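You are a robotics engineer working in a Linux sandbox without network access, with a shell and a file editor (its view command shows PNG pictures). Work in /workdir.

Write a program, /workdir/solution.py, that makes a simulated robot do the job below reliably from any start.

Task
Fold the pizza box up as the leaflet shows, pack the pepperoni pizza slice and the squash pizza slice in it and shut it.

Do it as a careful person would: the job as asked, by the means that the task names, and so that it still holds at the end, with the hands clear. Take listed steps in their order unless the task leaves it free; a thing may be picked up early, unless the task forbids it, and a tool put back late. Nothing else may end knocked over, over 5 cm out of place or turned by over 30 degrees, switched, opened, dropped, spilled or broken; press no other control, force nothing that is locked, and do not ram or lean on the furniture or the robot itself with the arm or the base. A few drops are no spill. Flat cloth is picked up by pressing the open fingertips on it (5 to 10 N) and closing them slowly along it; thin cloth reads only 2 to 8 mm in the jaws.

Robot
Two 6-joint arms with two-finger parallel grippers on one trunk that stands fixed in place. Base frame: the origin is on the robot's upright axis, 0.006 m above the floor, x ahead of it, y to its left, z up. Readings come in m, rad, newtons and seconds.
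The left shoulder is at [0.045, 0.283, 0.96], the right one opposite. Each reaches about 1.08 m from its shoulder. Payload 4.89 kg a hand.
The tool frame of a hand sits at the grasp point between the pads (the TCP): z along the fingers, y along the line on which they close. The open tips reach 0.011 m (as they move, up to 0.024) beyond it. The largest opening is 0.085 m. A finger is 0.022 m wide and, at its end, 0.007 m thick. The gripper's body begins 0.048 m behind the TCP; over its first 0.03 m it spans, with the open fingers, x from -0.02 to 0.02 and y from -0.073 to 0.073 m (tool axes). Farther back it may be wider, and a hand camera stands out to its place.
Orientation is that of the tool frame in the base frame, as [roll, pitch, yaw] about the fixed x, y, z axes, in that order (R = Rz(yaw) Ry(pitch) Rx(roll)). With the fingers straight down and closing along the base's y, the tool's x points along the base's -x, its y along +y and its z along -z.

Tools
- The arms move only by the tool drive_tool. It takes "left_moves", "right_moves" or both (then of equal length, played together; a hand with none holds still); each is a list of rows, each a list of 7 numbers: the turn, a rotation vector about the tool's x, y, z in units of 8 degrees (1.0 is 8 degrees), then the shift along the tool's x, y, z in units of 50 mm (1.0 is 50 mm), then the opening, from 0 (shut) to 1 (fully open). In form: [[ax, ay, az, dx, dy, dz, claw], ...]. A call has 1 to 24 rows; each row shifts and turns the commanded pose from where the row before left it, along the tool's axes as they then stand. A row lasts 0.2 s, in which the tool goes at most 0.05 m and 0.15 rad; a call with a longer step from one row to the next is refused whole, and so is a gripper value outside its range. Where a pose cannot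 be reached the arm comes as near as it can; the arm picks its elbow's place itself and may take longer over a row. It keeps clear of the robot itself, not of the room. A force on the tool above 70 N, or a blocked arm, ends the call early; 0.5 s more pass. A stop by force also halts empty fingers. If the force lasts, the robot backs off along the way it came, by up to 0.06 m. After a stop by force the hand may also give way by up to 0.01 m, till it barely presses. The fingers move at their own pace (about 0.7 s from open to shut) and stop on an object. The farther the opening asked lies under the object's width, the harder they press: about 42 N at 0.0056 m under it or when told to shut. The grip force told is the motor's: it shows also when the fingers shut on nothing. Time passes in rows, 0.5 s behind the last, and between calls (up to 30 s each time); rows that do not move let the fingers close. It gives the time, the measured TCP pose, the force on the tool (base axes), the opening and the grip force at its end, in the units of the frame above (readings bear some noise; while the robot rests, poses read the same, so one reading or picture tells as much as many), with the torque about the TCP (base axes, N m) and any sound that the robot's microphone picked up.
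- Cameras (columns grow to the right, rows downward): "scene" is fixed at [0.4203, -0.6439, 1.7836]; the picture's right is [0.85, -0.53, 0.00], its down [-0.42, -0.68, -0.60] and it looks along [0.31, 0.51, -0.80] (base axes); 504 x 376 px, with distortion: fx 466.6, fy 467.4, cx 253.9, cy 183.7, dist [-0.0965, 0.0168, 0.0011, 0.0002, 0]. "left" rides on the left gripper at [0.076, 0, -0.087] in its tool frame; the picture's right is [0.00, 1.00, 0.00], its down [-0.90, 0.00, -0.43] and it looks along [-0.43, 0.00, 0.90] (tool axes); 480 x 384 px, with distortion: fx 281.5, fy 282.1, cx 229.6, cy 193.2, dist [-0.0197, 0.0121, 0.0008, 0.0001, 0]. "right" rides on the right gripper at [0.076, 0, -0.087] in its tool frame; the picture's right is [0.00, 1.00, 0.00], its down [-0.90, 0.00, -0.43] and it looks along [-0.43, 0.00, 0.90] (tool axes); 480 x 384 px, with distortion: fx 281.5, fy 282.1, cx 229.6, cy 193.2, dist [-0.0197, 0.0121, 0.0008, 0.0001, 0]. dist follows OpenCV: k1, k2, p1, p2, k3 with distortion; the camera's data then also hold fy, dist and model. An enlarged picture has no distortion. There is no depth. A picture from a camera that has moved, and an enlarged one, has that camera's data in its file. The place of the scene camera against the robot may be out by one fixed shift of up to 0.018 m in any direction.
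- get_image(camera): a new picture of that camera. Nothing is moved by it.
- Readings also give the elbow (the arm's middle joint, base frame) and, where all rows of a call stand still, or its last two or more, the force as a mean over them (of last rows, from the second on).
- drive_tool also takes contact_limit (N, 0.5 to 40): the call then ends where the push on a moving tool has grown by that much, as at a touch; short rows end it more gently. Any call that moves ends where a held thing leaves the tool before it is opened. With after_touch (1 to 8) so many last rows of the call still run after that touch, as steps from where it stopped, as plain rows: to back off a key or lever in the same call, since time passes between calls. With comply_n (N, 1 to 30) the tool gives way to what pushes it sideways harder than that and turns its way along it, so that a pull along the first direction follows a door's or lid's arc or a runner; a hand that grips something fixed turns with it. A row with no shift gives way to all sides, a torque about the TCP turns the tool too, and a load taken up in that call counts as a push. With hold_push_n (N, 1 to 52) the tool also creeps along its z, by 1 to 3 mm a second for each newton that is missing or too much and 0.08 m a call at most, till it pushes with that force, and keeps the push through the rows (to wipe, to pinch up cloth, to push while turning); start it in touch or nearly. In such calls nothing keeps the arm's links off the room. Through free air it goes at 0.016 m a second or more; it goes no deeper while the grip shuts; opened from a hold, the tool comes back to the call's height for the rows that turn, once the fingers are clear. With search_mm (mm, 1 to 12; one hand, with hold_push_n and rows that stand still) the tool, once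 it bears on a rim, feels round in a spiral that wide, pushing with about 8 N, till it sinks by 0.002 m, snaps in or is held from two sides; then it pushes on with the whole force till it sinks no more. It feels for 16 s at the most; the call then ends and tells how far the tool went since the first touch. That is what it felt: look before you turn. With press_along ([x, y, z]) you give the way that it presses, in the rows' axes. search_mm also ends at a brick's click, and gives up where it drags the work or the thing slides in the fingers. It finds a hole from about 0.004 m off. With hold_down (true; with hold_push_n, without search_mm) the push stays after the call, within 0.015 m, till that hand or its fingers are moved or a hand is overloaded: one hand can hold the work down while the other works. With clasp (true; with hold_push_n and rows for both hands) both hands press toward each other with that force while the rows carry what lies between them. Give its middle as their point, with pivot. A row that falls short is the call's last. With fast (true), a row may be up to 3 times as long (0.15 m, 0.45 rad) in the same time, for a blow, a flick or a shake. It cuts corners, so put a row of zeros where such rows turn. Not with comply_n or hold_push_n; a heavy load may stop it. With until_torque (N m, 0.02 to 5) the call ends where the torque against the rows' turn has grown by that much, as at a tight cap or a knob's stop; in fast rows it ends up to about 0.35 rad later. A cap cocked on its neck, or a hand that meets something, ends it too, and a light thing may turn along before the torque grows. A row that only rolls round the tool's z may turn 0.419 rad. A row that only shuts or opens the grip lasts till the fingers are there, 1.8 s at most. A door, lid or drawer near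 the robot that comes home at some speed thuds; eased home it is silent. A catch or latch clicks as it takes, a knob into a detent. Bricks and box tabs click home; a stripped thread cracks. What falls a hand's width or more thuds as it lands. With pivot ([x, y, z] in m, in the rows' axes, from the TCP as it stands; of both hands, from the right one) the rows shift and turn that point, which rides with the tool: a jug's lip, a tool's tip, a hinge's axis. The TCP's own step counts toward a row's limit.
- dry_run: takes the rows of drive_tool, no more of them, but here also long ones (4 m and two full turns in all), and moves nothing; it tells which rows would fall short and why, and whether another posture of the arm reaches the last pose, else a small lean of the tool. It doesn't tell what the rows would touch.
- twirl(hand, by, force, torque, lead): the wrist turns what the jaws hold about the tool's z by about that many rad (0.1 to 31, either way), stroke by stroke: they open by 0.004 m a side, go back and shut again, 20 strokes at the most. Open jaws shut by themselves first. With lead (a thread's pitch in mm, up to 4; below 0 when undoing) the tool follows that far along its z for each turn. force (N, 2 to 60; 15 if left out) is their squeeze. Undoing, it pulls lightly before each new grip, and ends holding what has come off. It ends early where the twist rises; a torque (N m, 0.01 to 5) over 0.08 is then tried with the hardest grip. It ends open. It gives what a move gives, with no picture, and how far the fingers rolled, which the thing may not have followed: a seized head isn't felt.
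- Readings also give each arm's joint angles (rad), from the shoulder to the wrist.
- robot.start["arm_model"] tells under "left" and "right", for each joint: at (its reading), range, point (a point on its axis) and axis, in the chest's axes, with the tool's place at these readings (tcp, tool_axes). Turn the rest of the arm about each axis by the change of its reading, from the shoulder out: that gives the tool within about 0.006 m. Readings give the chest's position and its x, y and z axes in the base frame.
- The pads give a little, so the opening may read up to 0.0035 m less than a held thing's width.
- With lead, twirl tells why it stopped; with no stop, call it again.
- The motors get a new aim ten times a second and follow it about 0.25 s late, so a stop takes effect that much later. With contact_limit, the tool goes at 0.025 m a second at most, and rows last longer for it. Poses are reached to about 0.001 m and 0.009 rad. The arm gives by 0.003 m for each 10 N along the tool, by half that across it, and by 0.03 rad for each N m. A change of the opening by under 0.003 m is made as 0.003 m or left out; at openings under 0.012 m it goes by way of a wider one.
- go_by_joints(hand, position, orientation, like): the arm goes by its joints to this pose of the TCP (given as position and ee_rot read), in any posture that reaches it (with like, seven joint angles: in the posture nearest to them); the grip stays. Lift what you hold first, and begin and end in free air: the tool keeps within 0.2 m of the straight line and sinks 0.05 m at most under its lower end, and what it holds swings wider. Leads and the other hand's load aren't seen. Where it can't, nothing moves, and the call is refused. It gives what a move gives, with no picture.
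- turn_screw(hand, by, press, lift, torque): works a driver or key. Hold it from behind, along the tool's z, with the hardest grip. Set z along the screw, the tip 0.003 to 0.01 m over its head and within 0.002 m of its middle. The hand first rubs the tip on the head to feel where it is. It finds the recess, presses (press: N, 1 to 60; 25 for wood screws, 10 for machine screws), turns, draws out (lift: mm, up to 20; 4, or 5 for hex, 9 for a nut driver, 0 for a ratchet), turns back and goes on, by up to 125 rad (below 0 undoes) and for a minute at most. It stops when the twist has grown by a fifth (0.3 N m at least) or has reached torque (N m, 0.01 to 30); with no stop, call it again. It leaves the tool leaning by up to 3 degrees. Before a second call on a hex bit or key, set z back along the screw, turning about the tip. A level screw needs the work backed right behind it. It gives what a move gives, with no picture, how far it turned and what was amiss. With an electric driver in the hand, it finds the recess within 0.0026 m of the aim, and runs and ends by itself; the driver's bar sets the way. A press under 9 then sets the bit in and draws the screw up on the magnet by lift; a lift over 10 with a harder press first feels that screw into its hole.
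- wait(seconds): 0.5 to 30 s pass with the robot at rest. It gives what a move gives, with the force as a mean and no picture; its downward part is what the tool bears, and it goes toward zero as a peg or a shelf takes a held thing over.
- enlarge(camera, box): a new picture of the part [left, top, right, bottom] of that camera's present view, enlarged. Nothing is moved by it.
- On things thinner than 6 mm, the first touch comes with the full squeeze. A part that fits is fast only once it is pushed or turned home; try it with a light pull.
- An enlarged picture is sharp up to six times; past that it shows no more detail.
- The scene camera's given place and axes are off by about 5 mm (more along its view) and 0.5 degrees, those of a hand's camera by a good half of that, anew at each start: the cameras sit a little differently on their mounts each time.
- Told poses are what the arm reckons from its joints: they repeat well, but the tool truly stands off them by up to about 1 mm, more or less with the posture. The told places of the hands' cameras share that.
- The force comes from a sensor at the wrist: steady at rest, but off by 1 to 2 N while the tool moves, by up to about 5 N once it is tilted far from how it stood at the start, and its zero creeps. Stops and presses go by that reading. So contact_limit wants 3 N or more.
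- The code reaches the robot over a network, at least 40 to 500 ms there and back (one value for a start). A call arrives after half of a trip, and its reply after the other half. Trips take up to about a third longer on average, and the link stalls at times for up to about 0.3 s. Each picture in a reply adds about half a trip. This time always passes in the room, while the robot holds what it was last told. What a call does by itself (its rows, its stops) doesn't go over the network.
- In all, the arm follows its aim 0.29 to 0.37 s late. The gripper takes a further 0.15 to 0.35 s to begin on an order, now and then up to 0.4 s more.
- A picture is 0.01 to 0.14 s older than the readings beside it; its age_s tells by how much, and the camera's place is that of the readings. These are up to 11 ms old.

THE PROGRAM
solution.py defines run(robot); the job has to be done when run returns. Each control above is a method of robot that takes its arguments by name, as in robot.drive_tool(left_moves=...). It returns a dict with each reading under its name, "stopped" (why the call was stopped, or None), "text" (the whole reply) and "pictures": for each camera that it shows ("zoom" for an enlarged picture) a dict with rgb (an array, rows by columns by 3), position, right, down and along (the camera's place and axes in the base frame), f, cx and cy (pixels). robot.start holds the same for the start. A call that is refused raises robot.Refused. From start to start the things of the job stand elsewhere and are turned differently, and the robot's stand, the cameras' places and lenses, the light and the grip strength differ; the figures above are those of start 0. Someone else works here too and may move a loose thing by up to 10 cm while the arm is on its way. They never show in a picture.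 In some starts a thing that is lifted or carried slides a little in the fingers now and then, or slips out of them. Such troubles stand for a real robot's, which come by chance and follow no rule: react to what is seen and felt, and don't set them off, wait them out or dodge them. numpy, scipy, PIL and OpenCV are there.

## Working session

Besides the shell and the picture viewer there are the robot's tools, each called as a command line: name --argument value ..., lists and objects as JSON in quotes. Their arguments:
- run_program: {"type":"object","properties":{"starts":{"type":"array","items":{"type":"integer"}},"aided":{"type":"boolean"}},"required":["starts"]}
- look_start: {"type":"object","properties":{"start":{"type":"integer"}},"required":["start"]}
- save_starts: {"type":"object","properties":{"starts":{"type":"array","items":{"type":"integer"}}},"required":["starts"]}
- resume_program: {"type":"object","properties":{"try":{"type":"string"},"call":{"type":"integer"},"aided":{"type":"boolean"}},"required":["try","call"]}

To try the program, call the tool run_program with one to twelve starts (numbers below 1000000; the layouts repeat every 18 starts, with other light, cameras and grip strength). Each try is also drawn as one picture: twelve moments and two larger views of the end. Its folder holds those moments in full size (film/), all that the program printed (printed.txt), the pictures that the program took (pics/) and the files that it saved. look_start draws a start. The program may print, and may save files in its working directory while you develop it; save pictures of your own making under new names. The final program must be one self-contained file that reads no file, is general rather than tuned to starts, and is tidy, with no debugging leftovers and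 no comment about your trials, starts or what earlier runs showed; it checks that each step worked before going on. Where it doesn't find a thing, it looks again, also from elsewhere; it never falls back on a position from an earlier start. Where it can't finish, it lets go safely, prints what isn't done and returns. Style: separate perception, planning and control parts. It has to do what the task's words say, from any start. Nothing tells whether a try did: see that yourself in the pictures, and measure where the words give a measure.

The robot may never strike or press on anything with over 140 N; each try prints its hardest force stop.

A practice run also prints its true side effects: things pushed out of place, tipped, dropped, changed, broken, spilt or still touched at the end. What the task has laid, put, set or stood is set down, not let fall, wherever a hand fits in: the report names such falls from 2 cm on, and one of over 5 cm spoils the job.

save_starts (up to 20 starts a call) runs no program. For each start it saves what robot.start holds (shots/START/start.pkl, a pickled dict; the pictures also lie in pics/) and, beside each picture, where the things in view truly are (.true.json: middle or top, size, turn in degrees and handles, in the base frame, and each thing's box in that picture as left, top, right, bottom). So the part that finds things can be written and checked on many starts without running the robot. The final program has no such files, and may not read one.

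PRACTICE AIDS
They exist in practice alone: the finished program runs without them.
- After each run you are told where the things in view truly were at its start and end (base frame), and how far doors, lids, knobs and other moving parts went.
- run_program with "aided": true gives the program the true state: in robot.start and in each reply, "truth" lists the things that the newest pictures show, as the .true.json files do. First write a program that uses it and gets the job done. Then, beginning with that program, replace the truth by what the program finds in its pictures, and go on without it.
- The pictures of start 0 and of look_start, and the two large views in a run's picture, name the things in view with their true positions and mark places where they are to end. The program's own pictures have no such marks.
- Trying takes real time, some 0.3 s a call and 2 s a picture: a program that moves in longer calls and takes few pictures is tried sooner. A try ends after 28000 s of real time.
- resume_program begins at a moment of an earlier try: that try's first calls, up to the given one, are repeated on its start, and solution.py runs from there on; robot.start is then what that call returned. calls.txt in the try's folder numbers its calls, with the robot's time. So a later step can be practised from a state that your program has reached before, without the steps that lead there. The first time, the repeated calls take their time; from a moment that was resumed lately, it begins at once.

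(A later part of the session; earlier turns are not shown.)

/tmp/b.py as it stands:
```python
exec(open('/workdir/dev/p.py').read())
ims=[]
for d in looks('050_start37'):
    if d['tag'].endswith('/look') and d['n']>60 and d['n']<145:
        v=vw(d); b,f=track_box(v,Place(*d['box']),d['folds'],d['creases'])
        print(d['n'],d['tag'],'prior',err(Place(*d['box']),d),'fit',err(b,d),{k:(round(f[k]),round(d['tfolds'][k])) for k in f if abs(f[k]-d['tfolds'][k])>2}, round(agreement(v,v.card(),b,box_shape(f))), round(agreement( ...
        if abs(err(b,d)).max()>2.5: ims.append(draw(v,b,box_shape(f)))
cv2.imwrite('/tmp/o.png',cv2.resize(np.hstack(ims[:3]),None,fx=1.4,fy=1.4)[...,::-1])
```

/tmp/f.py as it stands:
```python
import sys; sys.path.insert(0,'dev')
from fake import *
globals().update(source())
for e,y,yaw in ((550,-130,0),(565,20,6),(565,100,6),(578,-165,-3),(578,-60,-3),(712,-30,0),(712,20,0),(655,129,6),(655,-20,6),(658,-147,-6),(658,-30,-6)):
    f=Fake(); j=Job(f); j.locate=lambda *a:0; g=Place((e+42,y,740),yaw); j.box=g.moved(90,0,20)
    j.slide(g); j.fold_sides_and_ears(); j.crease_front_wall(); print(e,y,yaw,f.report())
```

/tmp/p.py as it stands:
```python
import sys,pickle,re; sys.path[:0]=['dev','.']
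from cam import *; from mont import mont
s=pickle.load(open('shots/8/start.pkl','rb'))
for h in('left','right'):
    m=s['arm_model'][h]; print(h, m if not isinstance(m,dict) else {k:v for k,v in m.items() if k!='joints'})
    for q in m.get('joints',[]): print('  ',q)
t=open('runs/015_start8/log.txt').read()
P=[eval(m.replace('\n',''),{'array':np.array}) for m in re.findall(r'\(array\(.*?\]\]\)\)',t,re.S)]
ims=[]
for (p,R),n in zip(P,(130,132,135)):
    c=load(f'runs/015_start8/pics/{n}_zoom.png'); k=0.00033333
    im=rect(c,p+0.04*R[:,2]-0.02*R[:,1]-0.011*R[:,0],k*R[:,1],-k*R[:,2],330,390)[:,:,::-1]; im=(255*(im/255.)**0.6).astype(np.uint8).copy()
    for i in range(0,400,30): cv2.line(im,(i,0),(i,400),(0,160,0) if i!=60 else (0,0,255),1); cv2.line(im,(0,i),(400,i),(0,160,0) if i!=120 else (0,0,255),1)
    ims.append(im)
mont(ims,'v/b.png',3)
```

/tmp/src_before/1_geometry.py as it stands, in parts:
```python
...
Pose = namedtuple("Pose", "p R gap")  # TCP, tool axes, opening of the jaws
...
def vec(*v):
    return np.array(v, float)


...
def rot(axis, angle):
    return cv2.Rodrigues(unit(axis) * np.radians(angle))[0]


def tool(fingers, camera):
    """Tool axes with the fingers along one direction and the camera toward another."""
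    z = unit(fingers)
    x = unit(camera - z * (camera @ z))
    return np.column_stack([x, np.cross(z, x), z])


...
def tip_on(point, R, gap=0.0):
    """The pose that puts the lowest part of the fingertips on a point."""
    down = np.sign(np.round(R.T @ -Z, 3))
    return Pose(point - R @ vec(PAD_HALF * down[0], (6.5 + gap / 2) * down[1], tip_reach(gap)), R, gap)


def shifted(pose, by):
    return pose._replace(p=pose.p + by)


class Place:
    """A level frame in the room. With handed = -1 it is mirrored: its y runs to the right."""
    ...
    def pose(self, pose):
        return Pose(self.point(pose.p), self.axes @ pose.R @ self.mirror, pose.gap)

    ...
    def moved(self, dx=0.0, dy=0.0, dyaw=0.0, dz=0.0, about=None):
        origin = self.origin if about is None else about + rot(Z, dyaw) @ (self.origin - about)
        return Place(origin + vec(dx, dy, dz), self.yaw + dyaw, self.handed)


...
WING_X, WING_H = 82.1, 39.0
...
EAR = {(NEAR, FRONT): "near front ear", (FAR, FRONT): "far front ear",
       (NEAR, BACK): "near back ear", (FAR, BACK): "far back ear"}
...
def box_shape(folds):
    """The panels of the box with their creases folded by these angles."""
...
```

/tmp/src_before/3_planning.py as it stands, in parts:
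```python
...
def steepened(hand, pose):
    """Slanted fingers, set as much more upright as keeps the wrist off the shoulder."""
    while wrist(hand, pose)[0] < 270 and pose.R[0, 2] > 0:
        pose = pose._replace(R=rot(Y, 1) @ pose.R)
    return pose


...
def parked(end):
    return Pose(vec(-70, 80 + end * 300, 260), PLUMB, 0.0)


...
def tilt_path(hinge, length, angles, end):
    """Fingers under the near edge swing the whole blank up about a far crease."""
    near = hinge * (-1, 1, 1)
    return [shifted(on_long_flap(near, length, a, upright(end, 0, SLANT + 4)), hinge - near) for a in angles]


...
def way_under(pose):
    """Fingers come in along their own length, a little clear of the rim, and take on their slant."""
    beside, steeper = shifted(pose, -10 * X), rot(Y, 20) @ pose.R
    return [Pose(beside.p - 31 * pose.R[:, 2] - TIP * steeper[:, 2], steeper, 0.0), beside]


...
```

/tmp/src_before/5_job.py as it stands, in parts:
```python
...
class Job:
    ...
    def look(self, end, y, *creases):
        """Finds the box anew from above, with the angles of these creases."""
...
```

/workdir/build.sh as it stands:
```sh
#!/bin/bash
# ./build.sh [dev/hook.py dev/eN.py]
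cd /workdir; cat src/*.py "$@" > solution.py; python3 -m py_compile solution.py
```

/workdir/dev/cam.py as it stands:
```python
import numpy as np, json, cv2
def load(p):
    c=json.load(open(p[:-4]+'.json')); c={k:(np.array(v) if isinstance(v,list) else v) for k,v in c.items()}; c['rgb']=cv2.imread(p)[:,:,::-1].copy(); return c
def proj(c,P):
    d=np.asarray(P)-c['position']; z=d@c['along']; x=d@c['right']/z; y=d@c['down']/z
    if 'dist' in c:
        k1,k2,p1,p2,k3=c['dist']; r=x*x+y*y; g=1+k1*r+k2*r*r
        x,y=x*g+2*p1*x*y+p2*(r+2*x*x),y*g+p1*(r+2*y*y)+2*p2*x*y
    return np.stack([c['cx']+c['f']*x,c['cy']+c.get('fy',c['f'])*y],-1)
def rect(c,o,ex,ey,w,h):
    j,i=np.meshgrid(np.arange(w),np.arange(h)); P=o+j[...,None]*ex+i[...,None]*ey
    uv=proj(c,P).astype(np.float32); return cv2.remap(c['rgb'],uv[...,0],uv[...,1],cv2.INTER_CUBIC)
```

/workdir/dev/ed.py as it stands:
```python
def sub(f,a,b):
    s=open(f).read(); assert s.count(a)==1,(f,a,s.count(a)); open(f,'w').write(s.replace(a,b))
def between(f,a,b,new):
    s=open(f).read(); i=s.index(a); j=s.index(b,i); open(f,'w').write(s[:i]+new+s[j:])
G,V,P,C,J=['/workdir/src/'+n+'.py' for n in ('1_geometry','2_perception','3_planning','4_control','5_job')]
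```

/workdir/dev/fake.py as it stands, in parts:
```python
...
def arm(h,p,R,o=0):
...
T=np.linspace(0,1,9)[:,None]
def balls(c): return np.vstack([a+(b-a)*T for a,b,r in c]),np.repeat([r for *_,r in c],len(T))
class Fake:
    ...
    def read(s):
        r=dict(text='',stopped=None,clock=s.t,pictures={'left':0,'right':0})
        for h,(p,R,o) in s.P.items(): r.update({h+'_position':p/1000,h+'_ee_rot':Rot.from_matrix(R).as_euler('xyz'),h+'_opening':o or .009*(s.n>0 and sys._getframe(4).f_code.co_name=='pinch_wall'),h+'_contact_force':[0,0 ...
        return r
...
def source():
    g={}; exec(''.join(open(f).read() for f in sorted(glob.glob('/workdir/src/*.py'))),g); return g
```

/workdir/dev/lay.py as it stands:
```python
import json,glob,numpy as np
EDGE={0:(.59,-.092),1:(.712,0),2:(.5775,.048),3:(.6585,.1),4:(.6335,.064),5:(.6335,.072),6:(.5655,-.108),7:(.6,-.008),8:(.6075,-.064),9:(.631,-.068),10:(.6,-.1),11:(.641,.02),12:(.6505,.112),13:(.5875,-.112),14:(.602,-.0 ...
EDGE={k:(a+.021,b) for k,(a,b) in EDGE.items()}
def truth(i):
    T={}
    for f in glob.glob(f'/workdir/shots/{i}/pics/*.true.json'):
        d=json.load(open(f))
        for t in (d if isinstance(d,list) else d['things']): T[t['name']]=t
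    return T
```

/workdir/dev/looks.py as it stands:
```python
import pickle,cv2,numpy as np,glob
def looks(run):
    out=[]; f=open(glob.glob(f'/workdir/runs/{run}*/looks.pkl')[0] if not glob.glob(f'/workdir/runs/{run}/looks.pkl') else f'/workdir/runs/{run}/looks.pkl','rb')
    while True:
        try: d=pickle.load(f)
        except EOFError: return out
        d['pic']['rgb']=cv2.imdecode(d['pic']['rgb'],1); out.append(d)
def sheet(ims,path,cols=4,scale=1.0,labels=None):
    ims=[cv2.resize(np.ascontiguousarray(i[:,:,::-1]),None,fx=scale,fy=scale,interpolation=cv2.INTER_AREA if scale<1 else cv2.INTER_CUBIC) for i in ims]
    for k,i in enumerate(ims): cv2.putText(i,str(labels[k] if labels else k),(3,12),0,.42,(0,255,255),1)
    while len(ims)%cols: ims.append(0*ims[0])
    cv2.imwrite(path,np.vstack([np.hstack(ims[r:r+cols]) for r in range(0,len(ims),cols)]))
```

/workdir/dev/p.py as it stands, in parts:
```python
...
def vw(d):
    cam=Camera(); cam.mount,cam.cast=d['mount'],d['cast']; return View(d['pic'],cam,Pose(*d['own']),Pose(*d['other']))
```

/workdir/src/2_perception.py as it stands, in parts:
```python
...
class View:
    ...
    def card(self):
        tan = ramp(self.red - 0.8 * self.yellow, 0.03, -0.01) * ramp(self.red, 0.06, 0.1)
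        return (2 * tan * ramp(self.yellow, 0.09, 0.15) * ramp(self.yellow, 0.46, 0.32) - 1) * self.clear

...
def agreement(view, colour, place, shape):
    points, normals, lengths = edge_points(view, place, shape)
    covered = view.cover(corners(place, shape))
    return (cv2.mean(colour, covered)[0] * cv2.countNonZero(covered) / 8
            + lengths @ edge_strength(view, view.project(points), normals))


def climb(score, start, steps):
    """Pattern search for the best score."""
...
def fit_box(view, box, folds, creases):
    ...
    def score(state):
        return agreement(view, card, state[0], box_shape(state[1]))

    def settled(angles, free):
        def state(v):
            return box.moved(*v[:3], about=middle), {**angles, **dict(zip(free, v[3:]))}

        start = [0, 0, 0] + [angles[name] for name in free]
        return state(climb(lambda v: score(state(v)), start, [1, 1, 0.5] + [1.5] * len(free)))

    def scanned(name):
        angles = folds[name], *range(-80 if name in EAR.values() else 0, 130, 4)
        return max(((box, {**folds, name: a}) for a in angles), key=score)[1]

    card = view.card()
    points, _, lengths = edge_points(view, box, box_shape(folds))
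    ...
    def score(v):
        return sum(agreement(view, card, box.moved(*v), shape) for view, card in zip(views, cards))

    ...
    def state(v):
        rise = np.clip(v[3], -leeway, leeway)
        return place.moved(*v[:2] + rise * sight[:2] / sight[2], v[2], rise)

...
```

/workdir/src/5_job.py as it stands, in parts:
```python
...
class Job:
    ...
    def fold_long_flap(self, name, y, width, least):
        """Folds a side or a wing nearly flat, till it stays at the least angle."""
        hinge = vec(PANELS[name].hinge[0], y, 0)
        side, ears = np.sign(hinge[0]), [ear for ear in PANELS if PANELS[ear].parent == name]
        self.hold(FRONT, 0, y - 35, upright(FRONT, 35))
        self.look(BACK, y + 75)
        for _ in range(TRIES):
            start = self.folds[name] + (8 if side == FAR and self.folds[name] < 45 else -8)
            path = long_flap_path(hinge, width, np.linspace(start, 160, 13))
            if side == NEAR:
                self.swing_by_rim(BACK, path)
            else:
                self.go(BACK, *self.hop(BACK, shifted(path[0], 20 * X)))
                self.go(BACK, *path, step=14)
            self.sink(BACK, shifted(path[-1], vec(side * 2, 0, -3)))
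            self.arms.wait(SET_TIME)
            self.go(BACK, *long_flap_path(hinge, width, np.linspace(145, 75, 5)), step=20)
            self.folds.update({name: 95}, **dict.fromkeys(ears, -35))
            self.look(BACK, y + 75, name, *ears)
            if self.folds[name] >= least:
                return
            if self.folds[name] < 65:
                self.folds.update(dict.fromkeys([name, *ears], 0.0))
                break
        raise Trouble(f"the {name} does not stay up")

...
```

View /tmp/o.png

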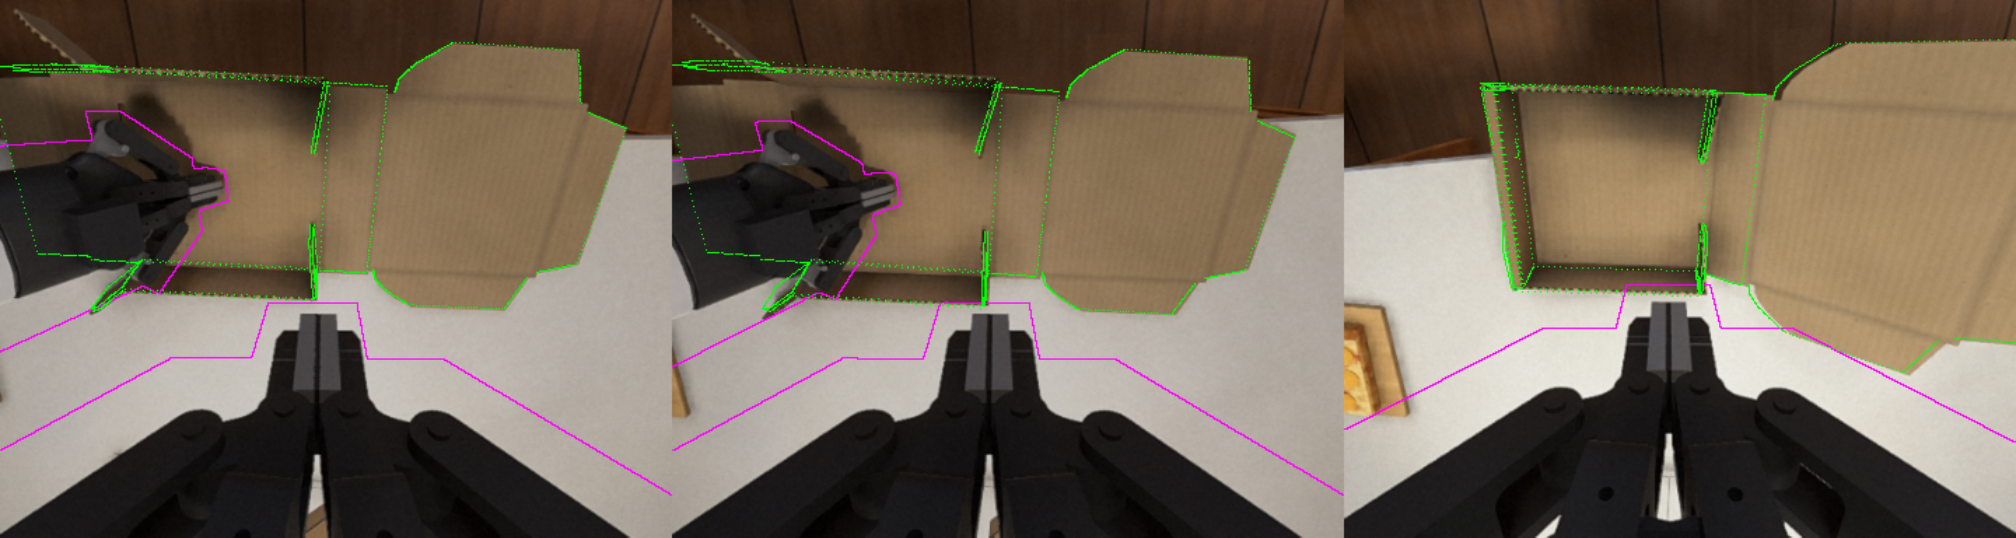

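```bash
cd /workdir && python3 - <<'E'
exec(open('dev/ed.py').read())
sub(V,'''            return box.moved(*v[:3], about=middle), {**angles, **dict(zip(free, v[3:]))}

        start = [0, 0, 0] + [angles[name] for name in free]
        return state(climb(lambda v: score(state(v)), start, [1, 1, 0.5] + [1.5] * len(free)))
''','''            place = box.moved(*v[:2])
            for turn, y in zip(v[2:5], (0, -120, 120)):
                place = place.moved(dyaw=turn, about=middle + y * box.axes[:, 1])
            return place, {**angles, **dict(zip(free, v[5:]))}

        start = [0] * 5 + [angles[name] for name in free]
        return state(climb(lambda v: score(state(v)), start, [1, 1, 0.5, 0.3, 0.3] + [1.5] * len(free)))
''')
E
./build.sh dev/hook.py; python3 /tmp/b.py | cut -c1-260;  time python3 dev/t2.py 050
```

```text
61 fold_side/fold_long_flap/look prior [ 3.1 -2.  -0.6 -1.3] fit [ 1.1  1.3 -0.6  0.1] {'far back ear': (-41, -38)} 8286 8225
62 fold_side/fold_long_flap/look prior [ 0.8 -3.6 -0.6  0.2] fit [ 0.5  0.9 -0.6  0. ] {'far front ear': (-41, -38), 'far back ear': (-36, -38)} 8275 8247
71 fold_side/fold_long_flap/look prior [-4.8 -2.9 -0.6  2.2] fit [ 1.5  1.1 -0.6  0.3] {'near side': (90, 93), 'far front ear': (-41, -38), 'far back ear': (-36, -38)} 6398 6313
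72 fold_ears/look prior [ 0.9 -4.5 -0.6  0.1] fit [ 0.8  1.1 -0.6  0.1] {'near front ear': (3, -38), 'near back ear': (-29, -38), 'far front ear': (-41, -38), 'far back ear': (-36, -38)} 6340 6329
82 fold_ears/look prior [-0.5 -4.5 -0.6  2.3] fit [-3.5  1.3 -0.6 -0.8] {'near side': (90, 85), 'near front ear': (3, -38), 'near back ear': (98, 95), 'far side': (80, 84), 'far front ear': (-41, -38)} 6634 6710
88 fold_ears/look prior [-5.5 -4.6 -0.6  2.3] fit [-1.3  1.3 -0.6 -0.3] {'near side': (80, 78), 'near front ear': (3, -38), 'far front ear': (-41, -38)} 6644 6749
94 fold_ears/look prior [-0.2 -4.7 -0.6 -0.1] fit [-0.1 -0.3 -0.6  0.2] {'back wall': (4, 0), 'near side': (80, 78), 'near front ear': (3, -38), 'near back ear': (95, 102), 'far front ear': (-41, -38), 'far back ear': (87, 97)} 3779 3888
104 fold_ears/look prior [-0.5 -0.6 -0.6 -0. ] fit [ 2.1 -0.2 -0.6  0.2] {'back wall': (3, 0), 'near front ear': (93, 84), 'near back ear': (95, 102), 'far back ear': (87, 97)} 3774 3675
105 fold_front_wall/look prior [ 1.6 -0.2 -0.6  0.2] fit [ 1.9 -0.7 -0.6  0.1] {'back wall': (3, 0), 'near front ear': (93, 84), 'near back ear': (95, 102), 'far front ear': (86, 84), 'far back ear': (87, 97)} 3771 3670
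132 fold_front_wall/look prior [ 2.  -0.4 -0.6 -0.6] fit [ 0.6  0.4 -0.6  0.2] {'front wall': (92, 89), 'near front ear': (93, 90), 'near back ear': (95, 102), 'far front ear': (86, 90), 'far back ear': (87, 97)} 7254 7302
143 raise_lid/look prior [-0.2 -3.  -0.6  1.6] fit [ 0.9  0.5 -0.6  0.1] {'front wall': (97, 89), 'near wing': (0, 6), 'near front ear': (93, 90), 'near back ear': (95, 102), 'far front ear': (86, 90), 'far back ear': (87, 97)} 8137 8283
survey            9 mean [1.2 0.1 0. ] max [1.6 0.7 0.5] bw+0+0 0.6s
slide_to_edge     18 mean [ 0.7  0.2 -0. ] max [1.9 1.4 0.5] bw+0+0 0.6s
fold_side         18 mean [ 0.6  0.4 -0. ] max [1.3 2.1 0.6] bw-1+0 1.8s
fold_side+        18 mean [ 0.7  0.7 -0. ] max [1.5 2.  0.4] bw-1+0 fbe-3+1 ffe-1+3 fs-0+2 nbe-0+4 nfe-0+39 ns-5-2 2.6s
fold_ears         18 mean [ 0.3  0.  -0. ] max [2.  1.9 0.7] bw-2+4 2.1s
fold_ears+        19 mean [-0.4  0.1 -0.2] max [3.5 1.9 0.8] bw-1+4 fbe-7+3 ffe+1+4 fs-4+1 nbe-86+5 nfe+1+10 ns-1+5 2.8s
fold_front_wall+  18 mean [ 0.8  0.  -0. ] max [1.9 2.  0.4] bw-1+4 fw-2+3 2.2s
raise_lid+        9 mean [ 0.6 -0.9 -0. ] max [1.5 1.6 0.4] bw+1+1 2.2s
fold_wing         16 mean [0.6 1.2 0.2] max [1.6 2.4 0.6] bw-0+0 1.9s
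fold_wing+        16 mean [0.7 1.  0. ] max [2.  2.5 0.7] bw-0+0 fw-5-2 nw-6-0 2.1s
fold_flap         8 mean [-0.2  0.7 -0.2] max [1.8 1.4 0.3] bw-0+0 2.6s
fold_flap+        8 mean [-0.8 -0.3 -0.3] max [2.5 4.9 0.8] bw-0+0 f-6+6 3.6s
pack+             32 mean [ 1.  -1.  -0.1] max [1.8 1.8 0.7] bw-3-0 2.8s
shut+             16 mean [ 1.  -1.4 -0.1] max [1.5 2.2 0.6] bw-3-1 l-2+3 2.9s
push_back+        8 mean [ 0.6 -1.7 -0.3] max [1.2 2.4 0.6] bw-3-1 l-1+16 2.5s
fold_ears+ 050_start37 82 [-3.5  1.3 -0.8] {'fs': -4, 'nbe': 2, 'ns': 5}
fold_ears+ 050_start37 104 [ 2.1 -0.2  0.2] {'nfe': 10, 'bw': 3}
fold_ears+ 050_start39 83 [-2.2  0.9 -0.8] {'nbe': -86, 'ns': 3}
fold_flap+ 050_start40 188 [-2.5  4.9 -0.7] {'f': 6}
fold_side+ 050_start41 72 [ 0.8  1.7 -0. ] {'nfe': 39, 'nbe': 4, 'ns': -5}
fold_ears+ 050_start42 98 [-0.9 -0.7  0.1] {'nfe': 8, 'bw': 4, 'ffe': 4}
fold_flap+ 050_start42 187 [-1.8 -3.2 -0.8] {'f': -4}
fold_flap+ 050_start43 186 [ 0.2 -4.6  0.1] {'f': -6}
push_back+ 050_start52 279 [ 0.5 -1.7 -0.2] {'bw': -2, 'l': 16}
real	4m40.955s
user	8m35.044s
sys	0m0.307s
```

```bash
cd /workdir && cat > /tmp/c.py <<'E'
exec(open('/workdir/dev/p.py').read())
import glob,os
for r in [os.path.basename(p) for p in sorted(glob.glob('/workdir/runs/050*'))]:
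  for d in looks(r):
    if d['tag'].endswith('/look') and d['creases']:
        for c in d['creases']:
            if c.startswith('near') and c.endswith('ear'):
                v=vw(d); card=v.card(); b=Place(*d['tbox']).moved(0.7,0.5); A=list(range(-80,130,4))
                s=np.array([agreement(v,card,b,box_shape({**d['tfolds'],c:a})) for a in A]); s-=np.median(s)
                pk=[i for i in range(1,len(A)-1) if s[i]>=s[i-1] and s[i]>=s[i+1]]; pk.sort(key=lambda i:-s[i])
                print(r[9:],d['n'],c[5:10],round(d['tfolds'][c]),[(A[i],round(s[i])) for i in pk[:3]],end=' | ')
  print()
E
python3 /tmp/c.py
```

```text
37 71 front -38 [(-36, 41), (4, 30), (104, 14)] | 37 71 back  -38 [(-36, 58), (4, 24), (84, 8)] | 37 82 back  95 [(96, 48), (12, 1), (24, 0)] | 37 88 back  102 [(100, 61), (88, 35), (80, 33)] | 37 104 front 84 [(92, 61), (84, 54), (8, 11)] | 
38 73 front -38 [(-36, 73), (4, 16), (100, 12)] | 38 73 back  -38 [(-36, 60), (4, 24), (84, 9)] | 38 84 back  93 [(96, 43), (20, 0), (12, -1)] | 38 100 front 85 [(92, 53), (84, 52), (8, 10)] | 
39 72 front -39 [(-40, 92), (4, 17), (104, 13)] | 39 72 back  -39 [(-36, 67), (4, 26), (80, 3)] | 39 83 back  92 [(92, 38), (84, 32), (120, 4)] | 39 99 front 85 [(92, 55), (4, 16), (20, 0)] | 
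40 73 front -39 [(-40, 157), (100, 10), (124, 9)] | 40 73 back  -39 [(-36, 72), (4, 21), (84, 8)] | 40 84 back  94 [(96, 36), (32, 1), (8, 0)] | 40 100 front 85 [(88, 60), (8, 6), (40, 1)] | 
41 72 front -38 [(4, 17), (96, 17), (112, 16)] | 41 72 back  -38 [(-36, 41), (4, 19), (84, 9)] | 41 83 back  93 [(96, 39), (8, 4), (32, 0)] | 41 99 front 86 [(84, 57), (92, 56), (8, 8)] | 
42 71 front -39 [(-40, 88), (4, 13), (100, 12)] | 42 71 back  -39 [(-40, 63), (4, 18), (84, 6)] | 42 82 back  93 [(96, 43), (80, 19), (32, 0)] | 42 98 front 85 [(92, 52), (4, 12), (36, 1)] | 
43 70 front -37 [(-36, 106), (4, 21), (100, 11)] | 43 70 back  -37 [(-36, 56), (4, 17), (84, 7)] | 43 81 back  93 [(96, 44), (88, 42), (116, 20)] | 43 97 front 86 [(84, 47), (92, 43), (8, 10)] | 
52 71 front -37 [(-36, 118), (4, 20), (92, 8)] | 52 71 back  -37 [(-36, 63), (4, 20), (80, 5)] | 52 82 back  91 [(92, 47), (52, 7), (28, 1)] | 52 98 front 86 [(96, 53), (80, 37), (8, 9)] | 
53 71 front -37 [(-36, 81), (4, 20), (104, 12)] | 53 71 back  -37 [(-36, 78), (4, 22), (84, 7)] | 53 82 back  92 [(92, 38), (120, 7), (28, 1)] | 53 98 front 85 [(88, 44), (4, 11), (120, 0)] | 
```

```bash
cd /workdir && python3 - <<'E'
exec(open('dev/ed.py').read())
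sub(V,'''        angles = folds[name], *range(-80 if name in EAR.values() else 0, 130, 4)
        return max(((box, {**folds, name: a}) for a in angles), key=score)[1]
''','''        angles = folds[name], *range(-80 if name in EAR.values() else 0, 130, 4)
        return max(({**folds, name: a} for a in angles),
                   key=lambda tried: score((box, tried)) - min(abs(tried[name] - folds[name]) / 3, 15))
''')
sub(J,'''            self.folds.update({name: 95}, **dict.fromkeys(ears, -35))
            self.look(BACK, y + 75, name, *ears)
''','''            self.folds.update({name: 95}, **dict.fromkeys(ears, -38))
            self.look(BACK, y + 75, name)
''')
E
cat dev/fake.py dev/f.py; grep -n "arm_model" -r dev | head
```

```text
"""kinematic stand-in: joint margins and arm-arm clearance per step"""
import sys,glob,numpy as np
from scipy.spatial.transform import Rotation as Rot
def arm(h,p,R,o=0):
    m=np.array([1,1,1.]) if h=='right' else np.array([1,-1,1.]); B=np.array([60,-420,960.]); Z=np.array([0,0,1.])
    z=R[:,2]*m; x=R[:,0]*m; y=R[:,1]*m; p=p*m; C=p-242*z-B
    q1=np.arctan2(C[1],C[0])-np.arcsin(min(1,134/np.hypot(C[0],C[1])))
    er=np.array([np.cos(q1),np.sin(q1),0]); el=np.array([-er[1],er[0],0])
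    a5=np.cross(z,el); a5/=np.linalg.norm(a5); W=C-100*a5; d=np.hypot(W@er,W[2]); dd=min(d,816.8)
    q5=np.arccos(z@el); q6=np.arctan2(np.cross(-a5,x)@z,-a5@x)
    q3=np.pi-np.arccos((425**2+392**2-dd*dd)/(2*425*392)); q2=np.arctan2(W@er,W[2])-np.arccos((425**2+dd*dd-392**2)/(2*425*dd))
    q4=q2+q3+np.arctan2(a5[2],a5@er); E=425*(er*np.sin(q2)+Z*np.cos(q2))
    caps=[(B+E+7*el,B+W-127*el,45),(B+W-170*el,B+W,45),(B+W-60*a5,B+C,45),(B+C-60*z,p-120*z,42),(p-80*z,p-120*z,38),(p-55*z-15*y,p-55*z+15*y,22),(p-105*z+40*x,p-100*z+80*x,22)]
    g=o*500; t=p+(24-13*(o/.085)**2)*z
    for a in (-1,1):
        for b in (-1,1): caps+=[(t-6*z+a*(g+6)*y+5*b*x,t-42*z+a*(g+6)*y+5*b*x,6.5),(t-48*z+a*(g+19)*y+11*b*x,p-66*z+a*(52+g*.3)*y+11*b*x,9),(p-66*z+a*(52+g*.3)*y+11*b*x,p-85*z+a*30*y+11*b*x,9)]
    return dict(Cr=C@er-255,reach=816.8-d,q2=1.955-q2,q3=2.862-q3,q4=4.765-q4,q5=min(q5,np.pi-q5),q6=q6),[(a*m,b*m,r) for a,b,r in caps]
T=np.linspace(0,1,9)[:,None]
def balls(c): return np.vstack([a+(b-a)*T for a,b,r in c]),np.repeat([r for *_,r in c],len(T))
class Fake:
    class Refused(Exception): pass
    def __init__(s):
        R=np.diag([-1.,1,-1]); s.P={'left':[np.array([550,250,1050.]),R,.085],'right':[np.array([500,-400,1050.]),R,.085]}; s.t=0; s.n=0; s.M={}; s.F={}; s.q6={'left':0,'right':0}; s.start=s.read()
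    def read(s):
        r=dict(text='',stopped=None,clock=s.t,pictures={'left':0,'right':0})
        for h,(p,R,o) in s.P.items(): r.update({h+'_position':p/1000,h+'_ee_rot':Rot.from_matrix(R).as_euler('xyz'),h+'_opening':o or .009*(s.n>0 and sys._getframe(4).f_code.co_name=='pinch_wall'),h+'_contact_force':[0,0,s.F.get(h,0)],h+'_grasp_force':0})
        return r
    def wait(s,seconds): s.t+=seconds; return s.read()
    def get_image(s,**k): return s.read()
    def drive_tool(s,**k):
        f=sys._getframe(1)
        while f.f_code.co_name in ('drive','go','press','both','<lambda>','spot','swing_by_rim','fly','let_up'): f=f.f_back
        tag=f.f_code.co_name; tag=f.f_back.f_code.co_name+'/'+tag if tag in('hold','park','look','fold_long_flap','start_far_flap') else tag
        mv={h:k[h+'_moves'] for h in s.P if h+'_moves' in k}; s.n+=1; s.t+=.9; s.F.update({h:k.get('hold_push_n',0) for h in mv})
        for i in range(len(next(iter(mv.values())))):
            s.t+=.2; cs={}
            for h,(p,R,o) in s.P.items():
                if h in mv:
                    r=np.array(mv[h][i]); assert np.linalg.norm(r[3:6])<=1 and np.radians(8)*np.linalg.norm(r[:3])<=.15
                    s.P[h]=[p+R@r[3:6]*50,R@Rot.from_rotvec(r[:3]*8,degrees=True).as_matrix(),r[6]*.085]
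                q,cs[h]=arm(h,*s.P[h]); s.q6[h]+=(q['q6']-s.q6[h]+np.pi)%(2*np.pi)-np.pi; q['q6']=3.054-abs(s.q6[h])
                if h in mv:
                    for n,v in q.items(): s.M[tag,n]=min(s.M.get((tag,n),1e9),v)
            (a,ra),(b,rb)=balls(cs['left']),balls(cs['right'])
            s.M[tag,'gap']=min(s.M.get((tag,'gap'),1e9),(np.linalg.norm(a[:,None]-b,axis=2)-ra[:,None]-rb).min())
        r=s.read()
        if k.get('contact_limit',99)<5: s.P['right'][0]+=(0,0,12); r=s.read(); r['stopped']='as was asked'
        if k.get('hold_push_n')==32: r['text']='click click'
        return r
    def report(s):
        L=dict(Cr=5,reach=10,q2=.08,q3=.08,q4=.08,q5=.3,q6=.08,gap=15)
        return f'{s.t:.0f}s '+' '.join(f'{t}:{n}={v:.2g}' for (t,n),v in s.M.items() if v<L[n])
def source():
    g={}; exec(''.join(open(f).read() for f in sorted(glob.glob('/workdir/src/*.py'))),g); return g
import sys; sys.path.insert(0,'dev')
from fake import *
from lay import *
G=source(); globals().update(G)
for i in map(int,sys.argv[1:] or range(18)):
    T=truth(i); b=T['pizza box']; h=1 if abs(b['yaw'])<90 else -1; B=Place(1000*np.array(b['centre']),wrap(b['yaw'],180),h); e=EDGE[i]
    S={k:Place(1000*vec(*T[k+' pizza slice']['centre'][:2],T[k+' pizza slice']['foot_top_z'][0]),T[k+' pizza slice']['yaw']) for k in ('pepperoni','squash')}
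    def rake(p,_r=rake_path):
        path=_r(p); p.origin[:2]+=(path[2].p-path[1].p)[:2]*.85; return path
    def carry(g,p,b,berth,_c=carry_path):
        S[[k for k in BERTHS if BERTHS[k]==berth][0]]=Place(b.point((*berth,1.5)),b.yaw+90); return _c(g,p,b,berth)
    G.update(View=lambda *a:0,box_share=lambda *a:1,track_box=lambda v,b,f,c:(b,f),find_blank=lambda *a:B,calibrate=lambda *a:B,find_table_edge=lambda *a:Place((1000*e[0],0,B.origin[2]),-np.degrees(np.arctan(e[1])),h),find_slice=lambda v,k,*a:S[k],rake_path=rake,carry_path=carry,print=lambda m:m[0]=='T' or print(m[:70]))
    G.update(topping=lambda *a:0,find_held=lambda v,p,e:e); Arms.grip=lambda s,h:2
    f=Fake(); run(f); print(i,f.report())
```

```bash
cd /workdir && ls runs/050_start37 runs/050_start37/film | head -50; sed -n 144,152p runs/050_start37/calls.txt | cut -c1-300
```

```text
runs/050_start37:
calls.txt
film
film.png
log.txt
looks.pkl
pics
printed.txt
solution.py
state0.pkl
state1.pkl
state2.pkl
state3.pkl
state4.pkl
state5.pkl
state6.pkl
state7.pkl
state8.pkl

runs/050_start37/film:
00_0s.png
01_25s.png
02_43s.png
03_73s.png
04_96s.png
05_115s.png
06_147s.png
07_175s.png
08_220s.png
09_277s.png
10_329s.png
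11_406s.png
144 359.1 s drive_tool
145 364.6 s drive_tool
146 366.7 s drive_tool
147 368.4 s drive_tool
148 371.9 s drive_tool
149 372.8 s drive_tool
150 377.2 s drive_tool
151 377.2 s get_image
152 380.9 s drive_tool
```

```bash
cd /workdir; cat > /tmp/d.py <<'E'
import sys; sys.path.insert(0,'/workdir/dev')
from fake import *
G=source(); globals().update(G); np.set_printoptions(precision=0,suppress=True,linewidth=200)
N=['fore','w1','w2','w3','body','palm','cam']+['f']*12
def gap(pl,pr):
    a=arm('left',pl.p,pl.R)[1]; b=arm('right',pr.p,pr.R)[1]; out=[]
    for i,ca in enumerate(a):
        for j,cb in enumerate(b):
            (x,rx),(y,ry)=balls([ca]),balls([cb]); out.append((round((np.linalg.norm(x[:,None]-y,axis=2)-rx[:,None]-ry).min()),N[i],N[j]))
    return sorted(out)[:2]
for yaw in (0,-7,7):
    box=Place((741,-4,751),yaw,1); presser=BACK
    R = rot(X, -presser * 15) @ rot(Z, presser * 25) @ tool(-Z, X)
    H=box.pose(tip_on(vec(WING_X+24,255,1.5),R))
    up = tilt_path(vec(WING_X, 205, 0), 2 * WING_X + WING_H, np.linspace(-3, 60, 9), -presser)
    o,b=way_under(up[0]); top=shifted(o,(103-o.p[2])*Z)
    print(yaw)
    for n,p in [('top',top),('out',o),('bes',b)]+list(enumerate(up))[::2]: print('  ',n,p.p,gap(H,steepened('right',box.pose(p))))
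    pk=parked(FRONT)
    for t in (.5,.7,.85):
        Rr=pk.R@Rot.from_rotvec(t*Rot.from_matrix(pk.R.T@top.R).as_rotvec()).as_matrix(); print('   t',t,gap(H,box.pose(Pose(pk.p+t*(top.p-pk.p),Rr,0))))
    print(np.degrees(Rot.from_matrix(pk.R.T@top.R).magnitude())/8, np.linalg.norm(top.p-pk.p)/45)
E
python3 /tmp/d.py
```

```text
0
   top [-170.  205.  103.] [(94, 'w2', 'f'), (94, 'w2', 'f')]
   out [-170.  205.   28.] [(123, 'w2', 'w3'), (128, 'w2', 'w2')]
   bes [-142.  205.  -18.] [(177, 'w2', 'w3'), (179, 'w2', 'f')]
   0 [-132.  205.  -18.] [(170, 'w2', 'w3'), (176, 'w2', 'f')]
   2 [-128.  205.   37.] [(129, 'w2', 'f'), (129, 'w2', 'f')]
   4 [-108.  205.   90.] [(84, 'w2', 'f'), (84, 'w2', 'f')]
   6 [-76. 205. 135.] [(50, 'w2', 'f'), (50, 'w2', 'f')]
   8 [-35. 205. 170.] [(28, 'w2', 'body'), (29, 'w2', 'w3')]
   t 0.5 [(232, 'w2', 'f'), (232, 'w2', 'f')]
   t 0.7 [(162, 'w2', 'w3'), (166, 'w2', 'body')]
   t 0.85 [(123, 'w2', 'w3'), (126, 'w2', 'body')]
11.465992634043815 10.310873846393285
-7
   top [-170.  205.  103.] [(87, 'w2', 'f'), (87, 'w2', 'f')]
   out [-170.  205.   28.] [(115, 'fore', 'w3'), (118, 'w2', 'w3')]
   bes [-142.  205.  -18.] [(174, 'w2', 'w3'), (176, 'fore', 'w3')]
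   0 [-132.  205.  -18.] [(167, 'w2', 'w3'), (174, 'fore', 'w3')]
   2 [-128.  205.   37.] [(125, 'w2', 'f'), (125, 'w2', 'f')]
   4 [-108.  205.   90.] [(77, 'w2', 'f'), (77, 'w2', 'f')]
   6 [-76. 205. 135.] [(38, 'w2', 'f'), (38, 'w2', 'f')]
   8 [-35. 205. 170.] [(14, 'w2', 'body'), (15, 'w2', 'w3')]
   t 0.5 [(217, 'w2', 'f'), (217, 'w2', 'f')]
   t 0.7 [(148, 'w2', 'w3'), (152, 'w2', 'body')]
   t 0.85 [(112, 'w2', 'w3'), (115, 'w2', 'body')]
11.465992634043815 10.310873846393285
7
   top [-170.  205.  103.] [(103, 'w2', 'f'), (103, 'w2', 'f')]
   out [-170.  205.   28.] [(131, 'w2', 'w3'), (137, 'w2', 'w2')]
   bes [-142.  205.  -18.] [(182, 'w2', 'w3'), (183, 'w2', 'f')]
   0 [-132.  205.  -18.] [(175, 'w2', 'w3'), (179, 'w2', 'f')]
   2 [-128.  205.   37.] [(135, 'w2', 'f'), (135, 'w2', 'f')]
   4 [-108.  205.   90.] [(93, 'w2', 'f'), (93, 'w2', 'f')]
   6 [-76. 205. 135.] [(64, 'w2', 'f'), (64, 'w2', 'f')]
   8 [-35. 205. 170.] [(43, 'w2', 'body'), (44, 'w2', 'w3')]
   t 0.5 [(248, 'w2', 'f'), (248, 'w2', 'f')]
   t 0.7 [(178, 'w2', 'w3'), (181, 'w2', 'body')]
   t 0.85 [(136, 'w2', 'w3'), (140, 'w2', 'body')]
11.465992634043815 10.310873846393285
```

View /workdir/runs/050_start37/film/11_406s.png

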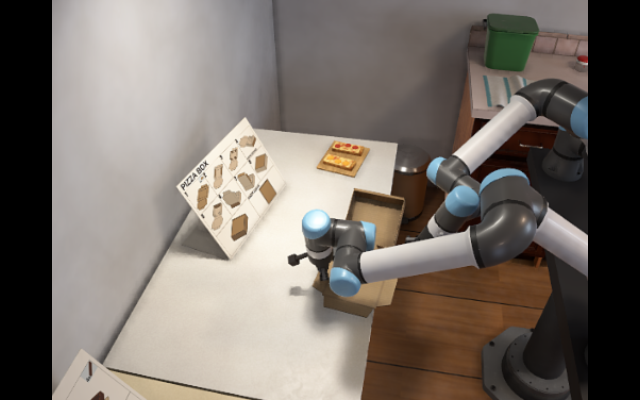

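```bash
cd /workdir && python3 - <<'E'
exec(open('dev/ed.py').read())
sub('dev/fake.py',"(p-105*z+40*x,p-100*z+80*x,22)]","(p-105*z+40*x,p-100*z+80*x,22),(B+137*el,B+E+137*el,55),(B+E+160*el,B+E,55)]")
sub('/tmp/d.py',"'cam']","'cam','upper','elbow']")
E
python3 /tmp/d.py; python3 dev/f.py | awk 'NF>2'
```

```text
0
   top [-170.  205.  103.] [(24, 'elbow', 'w3'), (39, 'upper', 'w3')]
   out [-170.  205.   28.] [(81, 'elbow', 'w3'), (87, 'upper', 'w3')]
   bes [-142.  205.  -18.] [(123, 'upper', 'w3'), (163, 'elbow', 'w3')]
   0 [-132.  205.  -18.] [(129, 'upper', 'w3'), (163, 'elbow', 'w3')]
   2 [-128.  205.   37.] [(91, 'upper', 'w3'), (111, 'elbow', 'w3')]
   4 [-108.  205.   90.] [(65, 'elbow', 'w3'), (66, 'upper', 'w3')]
   6 [-76. 205. 135.] [(40, 'elbow', 'w3'), (50, 'w2', 'f')]
   8 [-35. 205. 170.] [(28, 'w2', 'body'), (29, 'w2', 'w3')]
   t 0.5 [(211, 'elbow', 'w3'), (219, 'elbow', 'w2')]
   t 0.7 [(120, 'elbow', 'w3'), (140, 'upper', 'w3')]
   t 0.85 [(63, 'elbow', 'w3'), (82, 'upper', 'w3')]
11.465992634043815 10.310873846393285
-7
   top [-170.  205.  103.] [(-7, 'elbow', 'w3'), (4, 'upper', 'w3')]
   out [-170.  205.   28.] [(46, 'elbow', 'w3'), (53, 'upper', 'w3')]
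   bes [-142.  205.  -18.] [(100, 'upper', 'w3'), (124, 'elbow', 'w3')]
   0 [-132.  205.  -18.] [(105, 'upper', 'w3'), (124, 'elbow', 'w3')]
   2 [-128.  205.   37.] [(63, 'upper', 'w3'), (70, 'elbow', 'w3')]
   4 [-108.  205.   90.] [(25, 'elbow', 'w3'), (33, 'upper', 'w3')]
   6 [-76. 205. 135.] [(8, 'elbow', 'w3'), (17, 'upper', 'w3')]
   8 [-35. 205. 170.] [(14, 'w2', 'body'), (15, 'w2', 'w3')]
   t 0.5 [(183, 'elbow', 'w3'), (186, 'elbow', 'w2')]
   t 0.7 [(90, 'elbow', 'w3'), (106, 'elbow', 'w2')]
   t 0.85 [(32, 'elbow', 'w3'), (48, 'upper', 'w3')]
11.465992634043815 10.310873846393285
7
   top [-170.  205.  103.] [(64, 'elbow', 'w3'), (80, 'upper', 'w3')]
   out [-170.  205.   28.] [(120, 'elbow', 'w3'), (120, 'upper', 'w3')]
   bes [-142.  205.  -18.] [(149, 'upper', 'w3'), (182, 'w2', 'w3')]
   0 [-132.  205.  -18.] [(154, 'upper', 'w3'), (175, 'w2', 'w3')]
   2 [-128.  205.   37.] [(122, 'upper', 'w3'), (135, 'w2', 'f')]
   4 [-108.  205.   90.] [(93, 'w2', 'f'), (93, 'w2', 'f')]
   6 [-76. 205. 135.] [(64, 'w2', 'f'), (64, 'w2', 'f')]
   8 [-35. 205. 170.] [(43, 'w2', 'body'), (44, 'w2', 'w3')]
   t 0.5 [(242, 'elbow', 'w3'), (248, 'w2', 'f')]
   t 0.7 [(155, 'elbow', 'w3'), (174, 'upper', 'w3')]
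   t 0.85 [(101, 'elbow', 'w3'), (120, 'upper', 'w3')]
11.465992634043815 10.310873846393285
1 600s fold_side/fold_long_flap:reach=2.8 fold_wing/start_far_flap:gap=11
3 603s fold_wing/start_far_flap:gap=11
6 598s fold_wing/start_far_flap:gap=12
12 600s fold_wing/start_far_flap:gap=12
```

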